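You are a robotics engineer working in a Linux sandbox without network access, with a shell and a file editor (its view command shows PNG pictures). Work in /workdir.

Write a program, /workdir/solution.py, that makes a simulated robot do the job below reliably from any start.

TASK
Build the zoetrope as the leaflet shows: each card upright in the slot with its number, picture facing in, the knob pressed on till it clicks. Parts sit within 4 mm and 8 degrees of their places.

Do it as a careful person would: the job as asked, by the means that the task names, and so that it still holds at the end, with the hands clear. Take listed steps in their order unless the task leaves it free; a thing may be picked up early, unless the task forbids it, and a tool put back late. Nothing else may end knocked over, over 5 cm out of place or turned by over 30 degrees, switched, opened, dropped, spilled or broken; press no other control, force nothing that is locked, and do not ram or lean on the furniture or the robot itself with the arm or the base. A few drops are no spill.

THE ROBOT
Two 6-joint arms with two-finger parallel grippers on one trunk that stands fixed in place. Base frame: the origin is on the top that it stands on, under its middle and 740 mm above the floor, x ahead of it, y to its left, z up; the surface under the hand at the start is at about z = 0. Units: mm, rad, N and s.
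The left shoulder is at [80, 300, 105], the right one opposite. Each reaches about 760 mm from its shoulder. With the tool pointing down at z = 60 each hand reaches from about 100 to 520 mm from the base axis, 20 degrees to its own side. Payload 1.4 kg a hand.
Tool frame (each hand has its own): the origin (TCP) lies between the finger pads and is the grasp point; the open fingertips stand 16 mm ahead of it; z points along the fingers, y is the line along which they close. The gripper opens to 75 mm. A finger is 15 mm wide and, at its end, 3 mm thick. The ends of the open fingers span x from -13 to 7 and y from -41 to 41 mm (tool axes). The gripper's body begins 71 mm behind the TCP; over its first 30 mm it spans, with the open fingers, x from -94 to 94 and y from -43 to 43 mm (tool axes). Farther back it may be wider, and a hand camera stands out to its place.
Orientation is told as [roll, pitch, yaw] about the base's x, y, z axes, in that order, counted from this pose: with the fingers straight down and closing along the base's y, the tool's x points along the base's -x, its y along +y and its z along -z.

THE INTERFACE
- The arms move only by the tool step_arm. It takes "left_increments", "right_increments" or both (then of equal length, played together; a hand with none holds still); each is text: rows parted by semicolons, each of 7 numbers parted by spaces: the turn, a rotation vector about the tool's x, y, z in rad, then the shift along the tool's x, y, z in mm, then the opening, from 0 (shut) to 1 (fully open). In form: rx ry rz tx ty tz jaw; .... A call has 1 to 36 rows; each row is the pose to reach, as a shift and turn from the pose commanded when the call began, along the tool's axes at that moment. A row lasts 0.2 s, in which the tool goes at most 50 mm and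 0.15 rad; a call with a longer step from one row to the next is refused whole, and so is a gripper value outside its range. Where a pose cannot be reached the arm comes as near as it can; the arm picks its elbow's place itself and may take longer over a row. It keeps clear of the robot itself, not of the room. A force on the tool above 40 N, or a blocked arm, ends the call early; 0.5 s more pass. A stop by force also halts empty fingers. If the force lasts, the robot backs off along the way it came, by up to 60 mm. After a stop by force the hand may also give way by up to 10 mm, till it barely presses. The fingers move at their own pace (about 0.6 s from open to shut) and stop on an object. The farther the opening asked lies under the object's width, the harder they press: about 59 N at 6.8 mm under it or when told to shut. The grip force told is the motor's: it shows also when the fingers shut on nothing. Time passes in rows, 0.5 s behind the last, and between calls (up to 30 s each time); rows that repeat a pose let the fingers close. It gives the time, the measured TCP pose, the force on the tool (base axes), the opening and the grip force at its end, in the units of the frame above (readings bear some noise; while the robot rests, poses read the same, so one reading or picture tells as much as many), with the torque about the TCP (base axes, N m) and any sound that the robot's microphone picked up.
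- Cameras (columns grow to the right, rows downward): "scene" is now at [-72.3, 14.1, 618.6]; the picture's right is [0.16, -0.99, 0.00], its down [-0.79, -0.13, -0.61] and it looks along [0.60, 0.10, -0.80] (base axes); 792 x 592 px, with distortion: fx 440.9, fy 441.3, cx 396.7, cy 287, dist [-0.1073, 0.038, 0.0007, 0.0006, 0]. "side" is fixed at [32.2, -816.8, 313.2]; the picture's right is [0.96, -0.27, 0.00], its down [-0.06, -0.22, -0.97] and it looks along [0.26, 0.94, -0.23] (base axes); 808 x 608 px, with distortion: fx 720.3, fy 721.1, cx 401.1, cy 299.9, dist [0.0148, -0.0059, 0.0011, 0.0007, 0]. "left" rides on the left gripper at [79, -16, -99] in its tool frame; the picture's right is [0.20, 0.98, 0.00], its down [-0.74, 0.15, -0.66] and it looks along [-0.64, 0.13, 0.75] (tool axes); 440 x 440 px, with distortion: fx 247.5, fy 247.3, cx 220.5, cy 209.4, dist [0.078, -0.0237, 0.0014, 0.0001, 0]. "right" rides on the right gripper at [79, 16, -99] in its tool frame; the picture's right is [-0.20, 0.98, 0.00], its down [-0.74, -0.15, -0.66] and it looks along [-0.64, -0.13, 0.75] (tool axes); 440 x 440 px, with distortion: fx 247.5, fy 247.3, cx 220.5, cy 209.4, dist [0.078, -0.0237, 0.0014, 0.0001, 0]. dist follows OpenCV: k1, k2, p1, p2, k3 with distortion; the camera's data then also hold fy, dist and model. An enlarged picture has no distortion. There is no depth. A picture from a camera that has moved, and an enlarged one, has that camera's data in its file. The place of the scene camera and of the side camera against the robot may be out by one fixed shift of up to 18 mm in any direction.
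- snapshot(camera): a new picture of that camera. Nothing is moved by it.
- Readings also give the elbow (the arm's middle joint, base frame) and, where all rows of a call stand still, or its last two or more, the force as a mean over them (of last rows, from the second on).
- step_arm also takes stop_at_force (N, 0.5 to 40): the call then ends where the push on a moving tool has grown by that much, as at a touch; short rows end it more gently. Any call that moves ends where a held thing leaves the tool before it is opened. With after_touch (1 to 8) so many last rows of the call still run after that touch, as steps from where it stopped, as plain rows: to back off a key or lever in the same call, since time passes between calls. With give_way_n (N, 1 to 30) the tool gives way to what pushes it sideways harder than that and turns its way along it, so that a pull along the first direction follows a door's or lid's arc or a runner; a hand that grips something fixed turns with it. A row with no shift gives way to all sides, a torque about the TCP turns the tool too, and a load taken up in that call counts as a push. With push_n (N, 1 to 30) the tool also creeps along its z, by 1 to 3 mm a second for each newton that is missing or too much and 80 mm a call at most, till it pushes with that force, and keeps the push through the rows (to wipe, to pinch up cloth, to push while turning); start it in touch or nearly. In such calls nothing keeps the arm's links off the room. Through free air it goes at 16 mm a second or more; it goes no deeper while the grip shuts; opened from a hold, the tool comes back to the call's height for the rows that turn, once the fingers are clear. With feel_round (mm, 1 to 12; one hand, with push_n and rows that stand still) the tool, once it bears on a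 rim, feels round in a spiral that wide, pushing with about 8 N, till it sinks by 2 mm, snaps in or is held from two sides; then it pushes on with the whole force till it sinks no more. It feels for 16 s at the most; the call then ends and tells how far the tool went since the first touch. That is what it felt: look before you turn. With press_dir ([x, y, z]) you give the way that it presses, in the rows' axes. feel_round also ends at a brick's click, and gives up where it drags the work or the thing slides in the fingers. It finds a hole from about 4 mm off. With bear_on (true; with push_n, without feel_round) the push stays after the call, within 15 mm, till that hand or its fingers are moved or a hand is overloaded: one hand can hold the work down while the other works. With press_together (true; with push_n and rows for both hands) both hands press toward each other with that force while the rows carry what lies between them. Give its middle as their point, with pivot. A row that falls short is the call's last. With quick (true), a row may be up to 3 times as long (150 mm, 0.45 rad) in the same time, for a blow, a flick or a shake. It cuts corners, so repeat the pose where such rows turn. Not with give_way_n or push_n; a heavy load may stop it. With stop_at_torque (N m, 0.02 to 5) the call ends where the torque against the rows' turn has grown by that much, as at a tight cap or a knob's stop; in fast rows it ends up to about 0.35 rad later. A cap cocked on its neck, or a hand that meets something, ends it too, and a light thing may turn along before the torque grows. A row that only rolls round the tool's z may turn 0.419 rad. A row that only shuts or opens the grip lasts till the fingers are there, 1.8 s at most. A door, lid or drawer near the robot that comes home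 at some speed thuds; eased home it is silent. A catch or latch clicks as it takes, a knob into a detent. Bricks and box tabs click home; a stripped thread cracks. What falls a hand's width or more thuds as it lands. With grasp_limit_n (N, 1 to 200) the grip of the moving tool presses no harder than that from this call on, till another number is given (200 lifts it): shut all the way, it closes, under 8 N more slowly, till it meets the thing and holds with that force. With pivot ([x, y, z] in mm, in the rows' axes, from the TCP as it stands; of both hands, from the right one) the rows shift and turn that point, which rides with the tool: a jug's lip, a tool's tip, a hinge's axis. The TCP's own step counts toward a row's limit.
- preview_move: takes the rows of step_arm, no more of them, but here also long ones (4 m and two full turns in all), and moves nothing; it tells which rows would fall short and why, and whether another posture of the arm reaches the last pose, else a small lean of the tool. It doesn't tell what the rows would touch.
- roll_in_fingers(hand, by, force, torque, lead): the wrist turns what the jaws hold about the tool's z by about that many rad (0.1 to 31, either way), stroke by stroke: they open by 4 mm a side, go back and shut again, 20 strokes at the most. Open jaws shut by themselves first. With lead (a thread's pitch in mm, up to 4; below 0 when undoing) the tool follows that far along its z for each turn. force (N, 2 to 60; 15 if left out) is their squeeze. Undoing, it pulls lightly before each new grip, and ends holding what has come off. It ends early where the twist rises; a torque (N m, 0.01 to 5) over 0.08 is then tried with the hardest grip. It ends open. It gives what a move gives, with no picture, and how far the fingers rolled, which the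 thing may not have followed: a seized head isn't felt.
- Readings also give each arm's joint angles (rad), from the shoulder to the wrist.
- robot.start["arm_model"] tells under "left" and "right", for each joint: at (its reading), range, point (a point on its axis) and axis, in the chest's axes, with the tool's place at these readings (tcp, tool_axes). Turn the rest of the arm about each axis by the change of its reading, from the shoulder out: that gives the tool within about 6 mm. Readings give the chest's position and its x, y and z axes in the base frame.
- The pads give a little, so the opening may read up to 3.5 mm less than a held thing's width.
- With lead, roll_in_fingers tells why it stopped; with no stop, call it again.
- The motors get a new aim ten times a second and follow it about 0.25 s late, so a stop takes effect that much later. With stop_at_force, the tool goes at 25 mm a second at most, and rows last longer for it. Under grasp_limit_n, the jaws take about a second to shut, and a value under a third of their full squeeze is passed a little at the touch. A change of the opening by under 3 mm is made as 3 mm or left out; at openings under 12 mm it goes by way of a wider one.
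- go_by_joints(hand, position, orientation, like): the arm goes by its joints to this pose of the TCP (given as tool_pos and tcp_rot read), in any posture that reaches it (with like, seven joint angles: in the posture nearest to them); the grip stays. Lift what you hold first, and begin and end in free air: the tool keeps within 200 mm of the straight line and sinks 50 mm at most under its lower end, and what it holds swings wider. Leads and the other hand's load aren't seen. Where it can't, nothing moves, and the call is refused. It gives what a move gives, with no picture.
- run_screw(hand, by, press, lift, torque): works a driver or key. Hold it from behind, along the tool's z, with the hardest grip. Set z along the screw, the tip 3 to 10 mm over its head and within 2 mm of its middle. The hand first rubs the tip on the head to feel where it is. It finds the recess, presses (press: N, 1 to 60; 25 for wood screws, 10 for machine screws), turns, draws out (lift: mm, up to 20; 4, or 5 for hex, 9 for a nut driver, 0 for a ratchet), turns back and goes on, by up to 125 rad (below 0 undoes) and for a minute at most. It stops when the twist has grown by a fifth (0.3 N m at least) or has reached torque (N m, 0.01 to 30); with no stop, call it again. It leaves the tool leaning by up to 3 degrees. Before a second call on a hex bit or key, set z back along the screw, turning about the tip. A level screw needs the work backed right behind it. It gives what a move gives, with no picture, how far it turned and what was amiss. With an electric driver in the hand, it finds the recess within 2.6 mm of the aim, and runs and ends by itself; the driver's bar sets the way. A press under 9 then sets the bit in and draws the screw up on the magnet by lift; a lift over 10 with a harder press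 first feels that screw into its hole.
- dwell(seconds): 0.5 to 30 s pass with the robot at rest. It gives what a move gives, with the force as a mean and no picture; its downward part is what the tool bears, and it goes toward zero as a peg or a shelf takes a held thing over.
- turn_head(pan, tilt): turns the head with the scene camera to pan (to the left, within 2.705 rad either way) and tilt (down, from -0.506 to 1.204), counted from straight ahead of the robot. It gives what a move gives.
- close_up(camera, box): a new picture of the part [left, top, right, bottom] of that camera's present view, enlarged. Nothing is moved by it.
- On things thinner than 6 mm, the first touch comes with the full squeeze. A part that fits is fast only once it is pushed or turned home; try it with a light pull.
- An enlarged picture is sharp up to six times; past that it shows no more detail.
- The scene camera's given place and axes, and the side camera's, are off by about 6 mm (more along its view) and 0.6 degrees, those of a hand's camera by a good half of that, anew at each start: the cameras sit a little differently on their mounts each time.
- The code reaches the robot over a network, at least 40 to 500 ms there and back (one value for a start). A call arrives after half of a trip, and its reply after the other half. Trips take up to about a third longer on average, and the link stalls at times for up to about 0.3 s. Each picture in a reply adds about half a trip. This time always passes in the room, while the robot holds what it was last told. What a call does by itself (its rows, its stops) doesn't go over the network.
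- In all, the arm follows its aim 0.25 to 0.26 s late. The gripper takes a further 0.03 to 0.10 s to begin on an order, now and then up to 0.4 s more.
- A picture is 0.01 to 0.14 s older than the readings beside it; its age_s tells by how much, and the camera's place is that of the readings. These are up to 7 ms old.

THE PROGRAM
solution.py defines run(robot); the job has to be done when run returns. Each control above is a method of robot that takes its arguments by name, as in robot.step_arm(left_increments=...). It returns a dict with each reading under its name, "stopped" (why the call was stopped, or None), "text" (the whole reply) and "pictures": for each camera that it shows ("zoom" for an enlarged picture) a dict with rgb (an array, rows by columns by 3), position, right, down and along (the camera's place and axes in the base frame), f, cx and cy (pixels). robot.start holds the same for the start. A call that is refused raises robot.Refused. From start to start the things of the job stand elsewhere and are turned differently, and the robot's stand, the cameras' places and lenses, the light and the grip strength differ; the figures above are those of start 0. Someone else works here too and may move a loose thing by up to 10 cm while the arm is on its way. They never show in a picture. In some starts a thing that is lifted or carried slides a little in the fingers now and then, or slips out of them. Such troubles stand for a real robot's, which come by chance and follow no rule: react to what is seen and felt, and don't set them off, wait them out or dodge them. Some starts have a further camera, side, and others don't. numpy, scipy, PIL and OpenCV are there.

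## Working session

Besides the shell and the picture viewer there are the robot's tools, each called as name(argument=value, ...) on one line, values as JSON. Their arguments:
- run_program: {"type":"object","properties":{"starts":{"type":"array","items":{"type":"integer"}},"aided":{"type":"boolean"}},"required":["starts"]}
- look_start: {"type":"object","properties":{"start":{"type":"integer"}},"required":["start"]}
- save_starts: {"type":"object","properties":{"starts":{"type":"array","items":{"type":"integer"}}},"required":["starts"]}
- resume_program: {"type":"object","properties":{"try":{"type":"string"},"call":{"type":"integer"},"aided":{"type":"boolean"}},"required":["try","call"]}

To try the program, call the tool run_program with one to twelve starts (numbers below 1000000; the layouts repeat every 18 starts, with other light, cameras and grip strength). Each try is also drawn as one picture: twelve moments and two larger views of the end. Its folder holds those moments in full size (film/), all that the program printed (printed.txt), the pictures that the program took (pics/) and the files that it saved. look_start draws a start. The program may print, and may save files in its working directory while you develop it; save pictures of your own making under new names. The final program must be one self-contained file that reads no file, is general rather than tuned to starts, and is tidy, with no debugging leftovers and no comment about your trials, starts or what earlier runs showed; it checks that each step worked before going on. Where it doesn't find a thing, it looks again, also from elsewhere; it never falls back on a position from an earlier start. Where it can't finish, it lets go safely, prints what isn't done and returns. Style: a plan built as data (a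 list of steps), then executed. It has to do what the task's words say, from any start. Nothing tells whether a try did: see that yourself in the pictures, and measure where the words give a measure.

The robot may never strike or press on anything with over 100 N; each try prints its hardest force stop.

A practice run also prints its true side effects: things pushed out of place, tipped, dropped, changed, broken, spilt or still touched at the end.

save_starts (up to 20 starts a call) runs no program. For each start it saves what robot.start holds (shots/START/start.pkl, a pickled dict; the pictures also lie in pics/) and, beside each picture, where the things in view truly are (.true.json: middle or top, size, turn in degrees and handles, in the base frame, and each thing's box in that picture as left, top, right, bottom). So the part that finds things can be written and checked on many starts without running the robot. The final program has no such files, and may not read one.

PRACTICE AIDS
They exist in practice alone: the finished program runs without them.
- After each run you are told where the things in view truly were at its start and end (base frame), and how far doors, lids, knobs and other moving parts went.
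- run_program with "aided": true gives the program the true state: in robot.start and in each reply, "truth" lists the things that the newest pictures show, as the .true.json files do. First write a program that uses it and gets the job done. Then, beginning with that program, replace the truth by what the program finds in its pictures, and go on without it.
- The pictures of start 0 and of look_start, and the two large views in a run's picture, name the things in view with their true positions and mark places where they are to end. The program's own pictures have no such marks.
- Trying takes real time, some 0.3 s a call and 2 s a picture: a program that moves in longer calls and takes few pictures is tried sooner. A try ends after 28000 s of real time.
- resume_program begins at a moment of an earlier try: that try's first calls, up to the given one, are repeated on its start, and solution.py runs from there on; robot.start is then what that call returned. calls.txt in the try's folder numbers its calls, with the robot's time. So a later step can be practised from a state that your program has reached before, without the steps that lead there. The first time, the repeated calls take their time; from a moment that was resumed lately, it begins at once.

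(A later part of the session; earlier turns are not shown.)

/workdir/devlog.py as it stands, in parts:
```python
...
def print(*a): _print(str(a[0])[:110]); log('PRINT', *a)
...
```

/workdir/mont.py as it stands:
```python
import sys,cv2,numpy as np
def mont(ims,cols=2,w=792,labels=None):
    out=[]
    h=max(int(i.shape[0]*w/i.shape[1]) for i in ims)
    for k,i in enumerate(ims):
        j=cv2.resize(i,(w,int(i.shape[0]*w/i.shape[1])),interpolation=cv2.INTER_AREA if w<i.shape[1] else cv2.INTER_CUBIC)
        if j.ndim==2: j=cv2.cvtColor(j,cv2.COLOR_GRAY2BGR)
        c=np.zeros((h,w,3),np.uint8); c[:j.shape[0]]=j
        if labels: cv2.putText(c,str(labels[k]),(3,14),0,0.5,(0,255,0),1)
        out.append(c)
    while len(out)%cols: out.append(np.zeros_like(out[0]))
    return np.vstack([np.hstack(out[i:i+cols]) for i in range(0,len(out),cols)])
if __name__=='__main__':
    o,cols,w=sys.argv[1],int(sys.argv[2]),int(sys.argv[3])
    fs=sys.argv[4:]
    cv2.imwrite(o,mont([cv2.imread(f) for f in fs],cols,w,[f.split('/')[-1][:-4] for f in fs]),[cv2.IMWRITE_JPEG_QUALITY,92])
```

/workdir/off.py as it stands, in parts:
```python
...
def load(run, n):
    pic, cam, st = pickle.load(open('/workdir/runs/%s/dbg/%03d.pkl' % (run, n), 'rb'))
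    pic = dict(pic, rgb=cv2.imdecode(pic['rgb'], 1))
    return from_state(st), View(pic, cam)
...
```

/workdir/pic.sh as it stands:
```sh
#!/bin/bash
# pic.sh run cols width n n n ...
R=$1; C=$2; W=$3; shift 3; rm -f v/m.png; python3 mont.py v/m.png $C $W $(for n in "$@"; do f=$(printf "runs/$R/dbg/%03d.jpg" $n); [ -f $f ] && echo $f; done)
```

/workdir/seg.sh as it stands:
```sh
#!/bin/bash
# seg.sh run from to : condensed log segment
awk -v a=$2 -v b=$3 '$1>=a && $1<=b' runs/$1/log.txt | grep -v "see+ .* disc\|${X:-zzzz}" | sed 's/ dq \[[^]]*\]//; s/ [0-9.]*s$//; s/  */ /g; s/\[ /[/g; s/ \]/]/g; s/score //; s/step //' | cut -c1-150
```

```bash
cd /workdir && python3 - <<'E'
import json,glob
for k in range(18):
    f=[f for f in glob.glob(f'/workdir/shots/{k}/**/*side*.json',recursive=True) if 'true' not in f]
    if f: print(k,json.load(open(f[0])).get('position'))
E
ls runs/023_start13 runs/023_start13/film; python3 mont.py v/m.png 2 800 $(ls runs/023_start13/film/* | sed -n '2p;12p') $(ls runs/023_start6/film/* | sed -n '3p') start0/pics/000_side.png
```

```text
0 [32.2, -816.8, 313.2]
1 [-824.0, -1083.2, 744.8]
2 [127.8, -763.4, 418.9]
3 [-343.9, -985.5, 429.4]
4 [130.1, -816.6, 329.7]
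5 [126.4, -804.1, 345.1]
6 [617.1, -888.8, 496.5]
7 [-241.3, -1005.6, 384.8]
8 [79.0, 955.5, 334.9]
9 [-265.3, -1045.3, 369.5]
10 [-154.8, 1061.5, 415.1]
11 [-236.4, -1026.1, 472.5]
12 [185.8, 1231.6, 455.6]
13 [-719.6, 925.0, 599.3]
14 [213.7, 986.8, 397.6]
15 [193.3, 993.1, 375.8]
16 [49.3, -788.5, 476.0]
17 [265.4, -888.8, 446.4]
runs/023_start13:
calls.txt
dbg
film
film.png
log.txt
pics
printed.txt
solution.py
state_0.pkl
state_1.pkl
state_10.pkl
state_11.pkl
state_12.pkl
state_13.pkl
state_14.pkl
state_15.pkl
state_16.pkl
state_17.pkl
state_18.pkl
state_19.pkl
state_2.pkl
state_20.pkl
state_3.pkl
state_4.pkl
state_5.pkl
state_6.pkl
state_7.pkl
state_8.pkl
state_9.pkl

runs/023_start13/film:
00_0s.png
01_38s.png
02_166s.png
03_331s.png
04_535s.png
05_675s.png
06_833s.png
07_1145s.png
08_1339s.png
09_1545s.png
10_1661s.png
11_1792s.png
```

View /workdir/v/m.png

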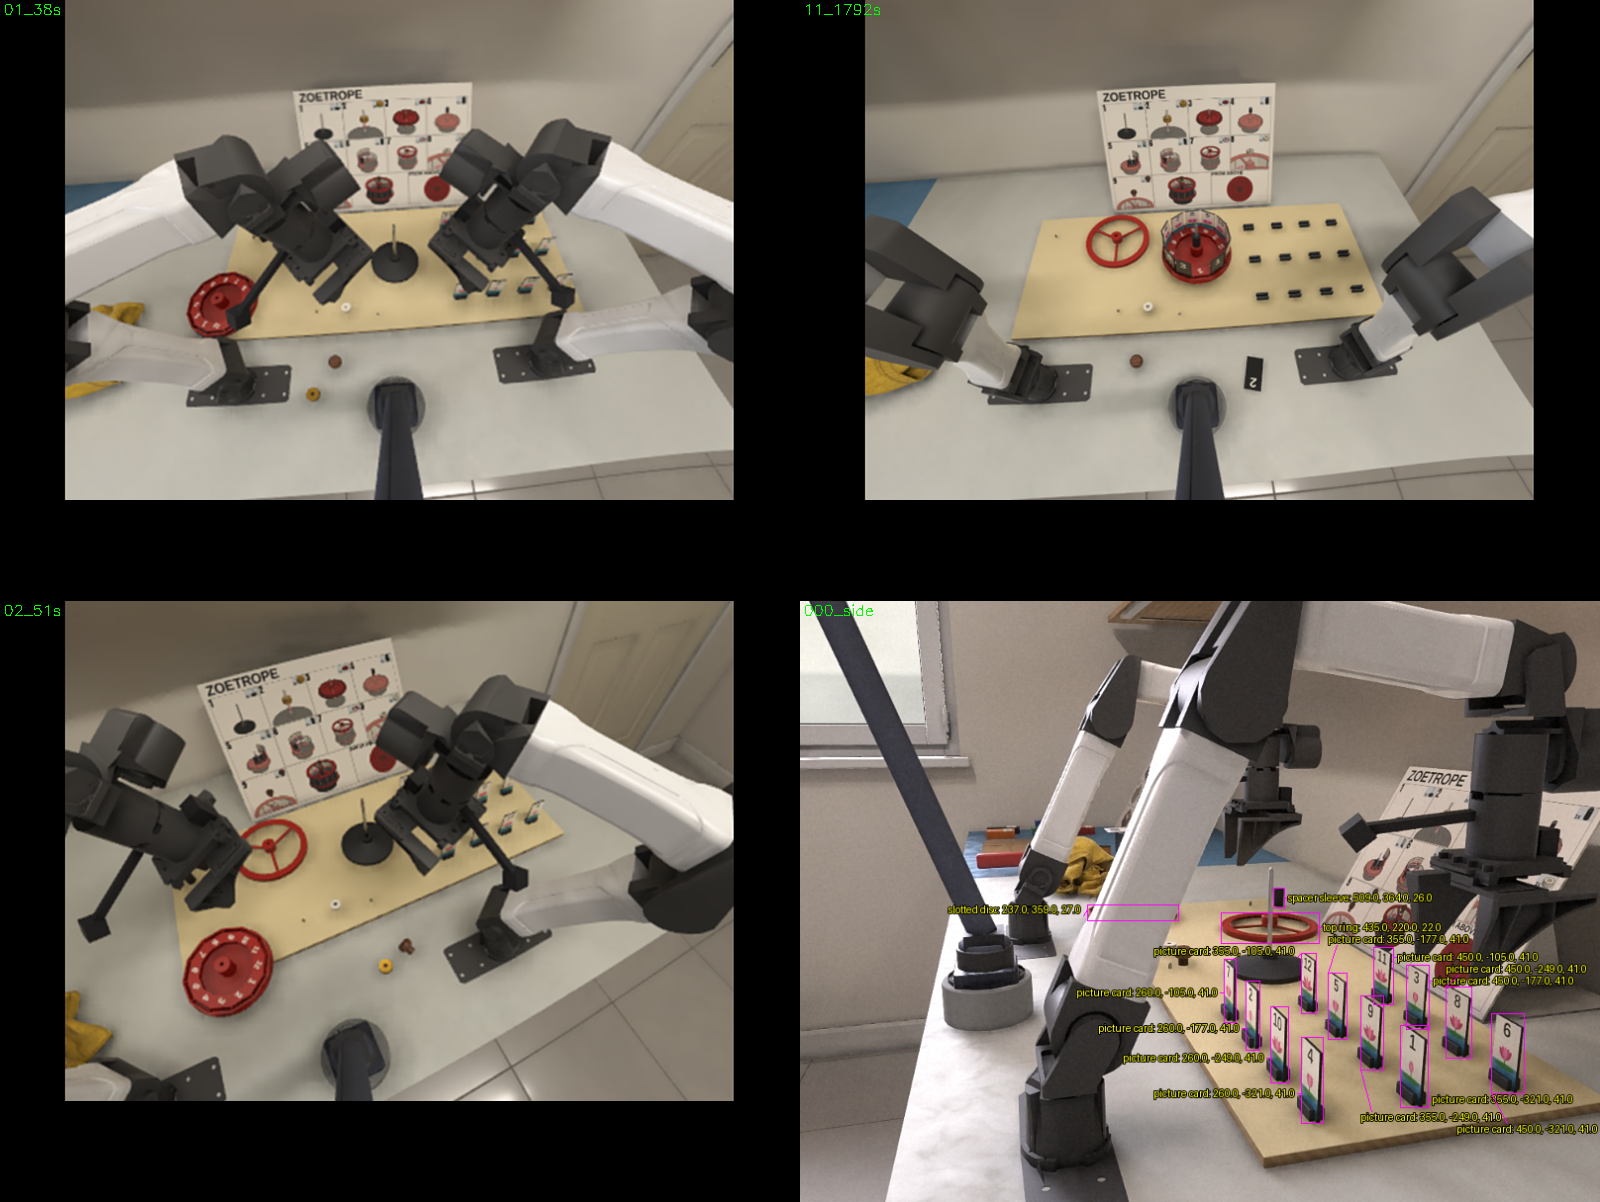

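```bash
cd /workdir && grep -h PRINT runs/023_start{0,6,10}/log.txt | cut -c1-140 | head -50; grep -n "DROPPING\|REFOUND" runs/023_start{0,6,10}/log.txt | cut -c10-150
```

```text
129 PRINT stand card 1 in its slot: the card 1 is not in the fingers
217 PRINT stand card 2 in its slot: the card 2 is not in the fingers
338 PRINT stand card 4 in its slot: the card 4 is not in the fingers
564 PRINT stand card 8 in its slot: the right arm stopped: stopped in row 8 (right hand): the held thing left the tool; the commanded pose i
687 PRINT stand card 10 in its slot: the card 10 is not in the fingers
728 PRINT stand card 10 in its slot: the fingers don't get round the card 10 that way
739 PRINT stand card 10 in its slot: the card 10 is not where it was
863 PRINT stand card 12 in its slot: the card 12 is not in the fingers
990 PRINT put the ring on the spindle: the ring doesn't go on the spindle
256 PRINT stand card 5 in its slot: the card 5 is not in the fingers
348 PRINT stand card 6 in its slot: the card 6 is not in the fingers
606 PRINT stand card 12 in its slot: the card 12 is not in the fingers
252 PRINT stand card 3 in its slot: the card 3 is not in the fingers
289 PRINT stand card 3 in its slot: the fingers don't get round the card 3 that way
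342 PRINT stand card 4 in its slot: the card 4 doesn't go into its slot
346 PRINT stand card 4 in its slot: the right arm can't reach
350 PRINT stand card 4 in its slot: the right arm can't reach
354 PRINT stand card 4 in its slot: the right arm can't reach
357 PRINT stand card 4 in its slot: the right arm can't reach
431 PRINT stand card 6 in its slot: the card 6 is not in the fingers
486 PRINT stand card 6 in its slot: the card 6 is nowhere to be seen
536 PRINT stand card 6 in its slot: the card 6 is nowhere to be seen
585 PRINT stand card 6 in its slot: the card 6 is nowhere to be seen
635 PRINT stand card 6 in its slot: the card 6 is nowhere to be seen
678 PRINT stand card 8 in its slot: the card 8 is not in the fingers
729 PRINT stand card 9 in its slot: the card 9 is not in the fingers
784 PRINT stand card 9 in its slot: the card 9 is nowhere to be seen
842 PRINT stand card 9 in its slot: the card 9 is nowhere to be seen
899 PRINT stand card 9 in its slot: the card 9 is nowhere to be seen
956 PRINT stand card 9 in its slot: the card 9 is nowhere to be seen
1062 PRINT see that all the cards stand in their slots: the card 3 is not in its slot
1206 PRINT see that all the cards stand in their slots: the card 4 is not where it was
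1270 PRINT see that all the cards stand in their slots: the card 4 is nowhere to be seen
1335 PRINT see that all the cards stand in their slots: the card 4 is nowhere to be seen
1399 PRINT see that all the cards stand in their slots: the card 4 is nowhere to be seen
1567 PRINT see that all the cards stand in their slots: the card 9 is nowhere to be seen
1617 PRINT see that all the cards stand in their slots: the card 9 is nowhere to be seen
1755 PRINT press the knob on till it clicks: the knob is not where it was
1782 PRINT press the knob on till it clicks: the knob is not where it was
1812 PRINT press the knob on till it clicks: the knob is not where it was
1840 PRINT press the knob on till it clicks: the knob is not where it was
1867 PRINT press the knob on till it clicks: the knob is not where it was
1891 PRINT press the knob on till it clicks: the knob lies where no hand can take it
1918 PRINT press the knob on till it clicks: the knob is not where it was
1945 PRINT press the knob on till it clicks: the knob is not where it was
1947 PRINT Not done: press the knob on till it clicks; check the finished zoetrope
start0/log.txt:252:126 DROPPING card 1 14 35
start0/log.txt:294:143 REFOUND card 1 [ 278.1 -146.    23.4] tilt 90 yaw 48 picture card [-0.9  0.  -2.6] 90 48.0
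start0/log.txt:413:215 DROPPING card 2 11 31
start0/log.txt:431:224 REFOUND card 2 [233.1  36.4  11.7] tilt 90 yaw -161 picture card [-3.9  1.4 -0.3] 90 15.0
start0/log.txt:631:337 DROPPING card 4 6 21
start0/log.txt:673:356 REFOUND card 4 [ 299.5 -339.5   26.6] tilt 90 yaw -22 picture card [-2.5  0.5  0.6] 90 157.0
start0/log.txt:1038:563 DROPPING card 8 12 33
start0/log.txt:1058:571 REFOUND card 8 [ 489.1 -195.9   12.4] tilt 90 yaw -96 picture card [-0.9  2.1  0.4] 90 53.0
start0/log.txt:1249:685 DROPPING card 10 18 32
start0/log.txt:1271:694 REFOUND card 10 [205.7 177.5  11.2] tilt 90 yaw -112 picture card [-4.3  1.5 -0.8] 90 60.0
start0/log.txt:1288:705 REFOUND card 10 [204.7 177.6  11.3] tilt 90 yaw -107 picture card [-3.3  1.6 -0.7] 90 60.0
start0/log.txt:1305:716 REFOUND card 10 [203.2 177.9  11.7] tilt 90 yaw -132 picture card [-3.8  0.9 -0.3] 90 59.0
start0/log.txt:1385:756 REFOUND card 10 [203.1 176.8  12.3] tilt 90 yaw -97 picture card [-3.9 -0.2  0.3] 90 59.0
start0/log.txt:1408:772 REFOUND card 10 [193.9 174.3  12.5] tilt 105 yaw -3 picture card [-4.1 -3.7  1.5] 104 61.0
start0/log.txt:1567:862 DROPPING card 12 2 12
start0/log.txt:1593:870 REFOUND card 12 [ 405.8 -100.6   12.5] tilt 90 yaw 96 picture card [-3.2 -1.6  0.5] 90 -89.0
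start6/log.txt:485:255 DROPPING card 5 10 18
start6/log.txt:506:262 REFOUND card 5 [ 502.6 -219.    11.3] tilt 90 yaw -103 picture card [ 1.6 -6.  -0.7] 90 -147.0
start6/log.txt:654:346 DROPPING card 6 17 41
start6/log.txt:677:355 REFOUND card 6 [ 309.  -279.3   11.4] tilt 91 yaw -150 picture card [-0.  -5.3 -0.6] 90 -41.0
start6/log.txt:1153:605 DROPPING card 12 5 14
start6/log.txt:1181:612 REFOUND card 12 [ 387.  -274.1   12.1] tilt 90 yaw 77 picture card [-0.  -5.1  0.1] 90 -95.0
start10/log.txt:483:250 DROPPING card 3 18 33
start10/log.txt:554:278 REFOUND card 3 [331.6 265.6  56.6] tilt 92 yaw -92 picture card [-4.4 -2.4 -7.4] 90 -40.0
start10/log.txt:882:429 DROPPING card 6 5 33
start10/log.txt:1467:676 DROPPING card 8 8 17
start10/log.txt:1507:696 REFOUND card 8 [484.1 152.   41.2] tilt 1 yaw 31 picture card [ 0.1 -4.   0.2] 1 -59.0
start10/log.txt:1566:727 DROPPING card 9 12 21
start10/log.txt:2558:1094 REFOUND card 3 [375.1 188.3  63.7] tilt 90 yaw 11 picture card [ 0.1  0.3 -0.3] 90 126.0
start10/log.txt:2588:1110 REFOUND card 3 [370.  129.   11.7] tilt 90 yaw -4 picture card [-2.  -2.  -0.3] 90 -78.0
start10/log.txt:2623:1127 REFOUND card 3 [414.3 133.4  11.7] tilt 90 yaw 9 picture card [-1.7 -2.6 -0.3] 90 -78.0
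start10/log.txt:3314:1409 REFOUND card 4 [133.9 -19.7  16.3] tilt 90 yaw 30 picture card [-7.1  2.3  0.3] 90 120.0
start10/log.txt:3412:1463 REFOUND card 6 [385.5 -72.2  18. ] tilt 79 yaw -23 picture card [-5.5 -3.2  1. ] 80 -112.0
start10/log.txt:3942:1647 REFOUND card 9 [480.4 215.1  12.5] tilt 89 yaw 61 picture card [ 1.4 -1.9  0.5] 90 -65.0
start10/log.txt:4239:1774 REFOUND knob [145.8 346.8   5.8] tilt 23 yaw 59
start10/log.txt:4285:1804 REFOUND knob [145.5 347.3   8.6] tilt 30 yaw 61
start10/log.txt:4329:1833 REFOUND knob [147.9 346.1   5.9] tilt 24 yaw 59
start10/log.txt:4369:1860 REFOUND knob [148.1 346.    6.2] tilt 23 yaw 59
start10/log.txt:4411:1888 REFOUND knob [150.4 343.4   8.3] tilt 59 yaw 92
start10/log.txt:4444:1911 REFOUND knob [149.1 345.5   6. ] tilt 24 yaw 60
start10/log.txt:4485:1938 REFOUND knob [149.8 345.6   5.2] tilt 22 yaw 61
```

```bash
cd /workdir && for r in "729 784" "1206 1270" "431 486" "1399 1409"; do echo "== $r"; ./seg.sh 023_start10 $r | grep "trial" | awk '{split($5,a,"/"); if (a[2]>0.55) print}' | cut -c1-70; done; ./seg.sh 023_start10 1190 1207 | cut -c1-130
```

```text
== 729 784
736 see+ scene trial 0.93/0.90 n 24 sur 5.7 [2.1 8.8 -18.3] [4. -16.6 
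738 see+ scene trial 0.89/0.61 n 31 sur 5.6 [-4.1 7.4 -24.5] [-0.6 3. 
744 see+ scene trial 0.92/0.85 n 115 sur 28.5 [32.7 6.2 9.8] [0.7 -7.7
744 see+ scene trial 0.94/0.92 n 130 sur 6.8 [4.6 -18.4 -12.] [2.6 15.
748 see+ scene trial 0.89/0.90 n 28 sur 5.7 [3.5 -14.4 14.4] [-6.5 7. 
753 see+ left trial 0.97/0.96 n 53 sur 1.0 [-1.9 2.5 4.6] [-1.2 1.2 8.
753 see+ left trial 0.97/0.96 n 61 sur 10.0 [-1.9 5.3 3.8] [-27.8 -21.
756 see+ left trial 0.88/0.76 n 85 sur 5.5 [-4.2 3.5 6.1] [3.7 6.8 -19
756 see+ left trial 0.88/0.77 n 84 sur 11.4 [0.6 -5.2 1.9] [32.1 -9.3 
757 see+ left trial 0.86/0.82 n 80 sur 9.9 [12.3 1. 18.3] [6.2 3.1 -15
757 see+ left trial 0.81/0.66 n 34 sur 6.7 [-13.3 8.6 3.5] [4.4 8.8 -7
764 see+ right trial 0.94/0.91 n 100 sur 0.9 [-2.1 7.9 -1.3] [1.4 -0.1
764 see+ right trial 0.89/0.79 n 43 sur 4.8 [-4.8 7.2 -10.4] [-18.3 -7
765 see+ right trial 0.91/0.88 n 44 sur 25.1 [1.6 -25.7 44.2] [14.2 -3
765 see+ right trial 0.94/0.91 n 19 sur 23.4 [23. -33.2 9.3] [-2.3 -2.
766 see+ right trial 0.83/0.66 n 95 sur 15.3 [-7.2 -20.1 -37.4] [-4.6 
766 see+ right trial 0.94/0.93 n 88 sur 7.7 [-1.7 -30.7 -0.4] [-3.6 -8
773 see+ scene trial 0.64/0.57 n 21 sur 1.9 [2.4 5.6 -0.5] [0.2 -1. -1
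773 see+ scene trial 0.99/0.99 n 27 sur 0.8 [-0.4 -1.2 0.5] [-7.6 6.6 
780 see+ scene trial 0.97/0.95 n 125 sur 24.5 [28.7 6.5 7.9] [0.6 -10.
780 see+ scene trial 0.92/0.85 n 130 sur 18.1 [20. 0.5 -3.5] [-28.5 4.
781 see+ scene trial 0.77/0.59 n 91 sur 1.4 [0.8 -1.5 -8.1] [8.4 -6.9 
== 1206 1270
1221 see+ scene trial 0.95/0.92 n 126 sur 24.9 [29.1 7.1 8.3] [0.5 -10
1221 see+ scene trial 0.94/0.90 n 130 sur 7.3 [3.2 -20.1 -13.3] [2.5 1
1228 see+ right trial 0.94/0.90 n 101 sur 0.9 [-1.8 7.9 -1.2] [1.1 -0.
1228 see+ right trial 0.92/0.83 n 42 sur 5.2 [6.3 3.3 -20.9] [-9.8 -6.
1229 see+ right trial 0.66/0.57 n 95 sur 29.0 [-8.4 -30.6 -52.5] [-3.4
1229 see+ right trial 0.87/0.86 n 25 sur 10.0 [1.5 -36.3 -6.8] [-5.4 -
1232 see+ right trial 0.95/0.93 n 127 sur 27.6 [29.6 3.6 8.9] [0.7 -9.
1232 see+ right trial 0.75/0.73 n 185 sur 10.8 [8.1 7.8 10.7] [-29.3 -
1233 see+ right trial 0.94/0.81 n 130 sur 1.9 [-7.3 -6.7 -0.2] [-0.6 3
1234 see+ right trial 0.94/0.94 n 56 sur 6.0 [-7.7 -2.8 1.6] [0.1 0.1 
1234 see+ right trial 0.97/0.97 n 40 sur 0.6 [3.1 -1.5 -4.9] [-1. 1.1 
1236 see+ right trial 0.94/0.94 n 127 sur 4.4 [-0.1 -3.9 10.] [0.9 -10
1236 see+ right trial 0.94/0.94 n 127 sur 9.5 [-5.2 -7.9 8.3] [29.4 -1
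1248 see+ left trial 0.90/0.88 n 130 sur 7.5 [2.3 -8.2 -3.3] [2.1 9.8 
1248 see+ left trial 0.90/0.87 n 130 sur 15.9 [7.3 -20.3 -0.1] [30.3 -
1249 see+ left trial 0.83/0.83 n 166 sur 7.2 [-2.2 1.7 -7.1] [-1.9 9.8
1249 see+ left trial 0.82/0.82 n 166 sur 23.1 [-21. -0.9 26.6] [-7.6 9
1256 see+ scene trial 0.96/0.95 n 126 sur 26.4 [30.2 7.6 9.9] [0.5 -10
1256 see+ scene trial 0.94/0.92 n 130 sur 6.9 [3.4 -18.4 -13.7] [2.4 1
1266 see+ scene trial 0.96/0.94 n 125 sur 26.2 [29.8 7.7 8.8] [0.5 -10
1266 see+ scene trial 0.96/0.94 n 126 sur 22.5 [24.7 2.1 -5.2] [-27.9 
1269 see+ scene trial 0.94/0.89 n 157 sur 3.4 [-5.9 -6.5 14.5] [9.6 -3
== 431 486
450 see+ scene trial 0.99/0.99 n 27 sur 0.9 [-0.5 -1.1 1.2] [-6.4 8.4 
457 see+ right trial 0.88/0.75 n 36 sur 25.6 [1.1 2.5 54.1] [13.8 -17.
458 see+ right trial 0.98/0.98 n 17 sur 9.2 [0.6 18.9 6.] [-22.5 10.7 
465 see+ left trial 0.97/0.96 n 52 sur 0.9 [-1.7 2.3 4.3] [-1. 1. 8.4]
465 see+ left trial 0.96/0.94 n 86 sur 7.2 [-0. 5.6 4.1] [28.9 6.1 5.6
470 see+ left trial 0.81/0.58 n 93 sur 1.7 [-3.2 -0.5 1.4] [-6.1 5.9 -
473 see+ scene trial 0.96/0.96 n 27 sur 17.4 [-4.1 -32.5 -11.1] [26.2 
474 see+ scene trial 0.99/0.99 n 30 sur 1.0 [-0.6 -0.3 2.3] [-6.4 8.8 
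477 see+ scene trial 0.89/0.61 n 32 sur 8.7 [-5.4 12.9 -21.9] [5.6 -17
482 see+ scene trial 0.97/0.93 n 85 sur 31.7 [32.4 1.3 8.4] [-0.2 -12.
482 see+ scene trial 0.91/0.64 n 91 sur 4.0 [2.7 -19.1 -4.5] [1.6 11.9
== 1399 1409
1406 see+ scene trial 0.96/0.94 n 125 sur 26.9 [30.5 5.3 7.4] [0.5 -10
1406 see+ scene trial 0.93/0.89 n 123 sur 21.4 [23.4 0.2 -3.1] [28.8 -
1407 see+ scene trial 0.70/0.56 n 86 sur 5.7 [3.3 -0.9 -17.4] [-7. -19
1409 see+ scene trial 0.88/0.88 n 167 sur 0.3 [-2.9 1.1 -2.3] [-0.4 -0
1190 drive left by [114.9 -104.6 21.2] short [-1.2 1.9 -0.6] F [-1.6, 1.5, -1.7] w 42.2
1191 see left disc 0.64/0.61 n 296 sur 0.3 [0.4 -0.2 0.4] [-0. 0.2 0.2]
1191 see left sleeve 0.31/0.23 n 120 sur 4.2 [1.3 1.5 -2.3] [0.3 -0.3 0.1]
1191 see+ left sleeve 0.35/0.25 n 127 sur 3.4 [-0.7 0.2 -0.5] [0.4 -1.8 -0.]
1192 drive left by [-1.1 1.5 -100.4] short [0.5 0.3 0.5] F [0.0, 1.0, 1.7] w 42.2
1193 see left disc 0.49/0.49 n 301 sur 0.8 [0.3 0.5 -0.1] [0.2 0.1 0.4]
1193 see left sleeve 0.63/0.58 n 86 sur 5.5 [1.1 1.9 -0.8] [-0.5 -0.1 -0.]
1193 see+ left sleeve 0.64/0.60 n 84 sur 3.3 [0.8 1.7 -0.9] [-1. 0.6 0.]
1194 grip left 0 -> 27.4 15.9
1195 drive left by [0.3 3.5 4.] short [1.2 -2.2 0.8] F [-5.0, 0.4, -1.0] w 27.4
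1196 grip left 43 -> 43.3 0.1
1197 see left disc 0.51/0.51 n 304 sur 0.3 [-0.6 1.3 0.3] [0. -0. 1.3]
1197 see left sleeve 0.70/0.69 n 84 sur 3.8 [0.4 -1.3 -0.5] [0.7 -0.3 0.]
1197 see+ left sleeve 0.70/0.70 n 84 sur 2.3 [0.3 -0.9 -0.5] [1.7 -0.1 -0.]
1198 drive left by [0.7 0.9 86.2] short [-0.5 -0.4 0.4] F [-3.8, -0.4, -3.1] w 43.3
1199 see left disc 0.62/0.59 n 295 sur 0.7 [0.3 1.4 0.4] [-0. 0.1 0.1]
1199 see left sleeve 0.56/0.60 n 117 sur 6.8 [0.9 -1.8 -2.4] [-0.3 -0.6 0.]
1199 see+ left sleeve 0.57/0.60 n 117 sur 1.6 [0.7 -1.3 -2.3] [0.2 -0.5 0.1]
1199 PICK card 4 left cost 6.5 lean 35 at [115.9 16. 8.6] q [-1.3 0.4 1.6 1.2 -0. 0.3] to [311.4 277.1 51.9] [-0.3 -0.3 2.2 1. 0.5
1200 drive right by [-145.4 -547.9 58.8] short [0.6 1.7 -2.3] F [0.6, -2.4, 3.6] w 74.7
1201 drive left by [-230.8 -244.1 -70.4] short [1. -0.4 2.2] F [2.3, -6.1, 1.0] w 17.8
1202 see left card 4 0.38/0.21 n 178 sur 7.4 [2.5 -3.4 0.9] [1.8 0. -1.6]
1202 see left board 0.86/0.86 n 22 sur 6.0 [-4.3 2.4 -4.3] [-0.4 0.1 0.7]
1203 drive left by [3.7 -5.6 -16.8] short [-0.7 0.6 -0.7] F [-1.7, 5.1, -1.5] w 17.8
1204 see left card 4 0.37/0.25 n 178 sur 4.8 [1.4 0.6 -0.9] [1.2 0. -0.6]
1204 see left board 0.86/0.86 n 17 sur 0.3 [-0.4 0.1 -0.4] [-0.1 -0. 0.1]
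1205 drive left by [0.9 0.5 -22.9] short [0.4 0.8 -0.5] F [-0.9, -1.0, 0.5] w 17.8
1206 see left card 4 0.31/0.18 n 178 sur 3.9 [-0.1 0.3 0.2] [0.7 -0.2 -0.6]
1206 see left board 0.87/0.87 n 16 sur 0.3 [-0.5 0.2 -0.6] [-0.1 -0. 0.1]
1206 PRINT see that all the cards stand in their slots: the card 4 is not where it was
```

```bash
cd /workdir && ./pic.sh 023_start10 4 400 744 753 756 764 766 1202 1233 1249 1269 1409 1463 1647
```

```text
(no output)
```

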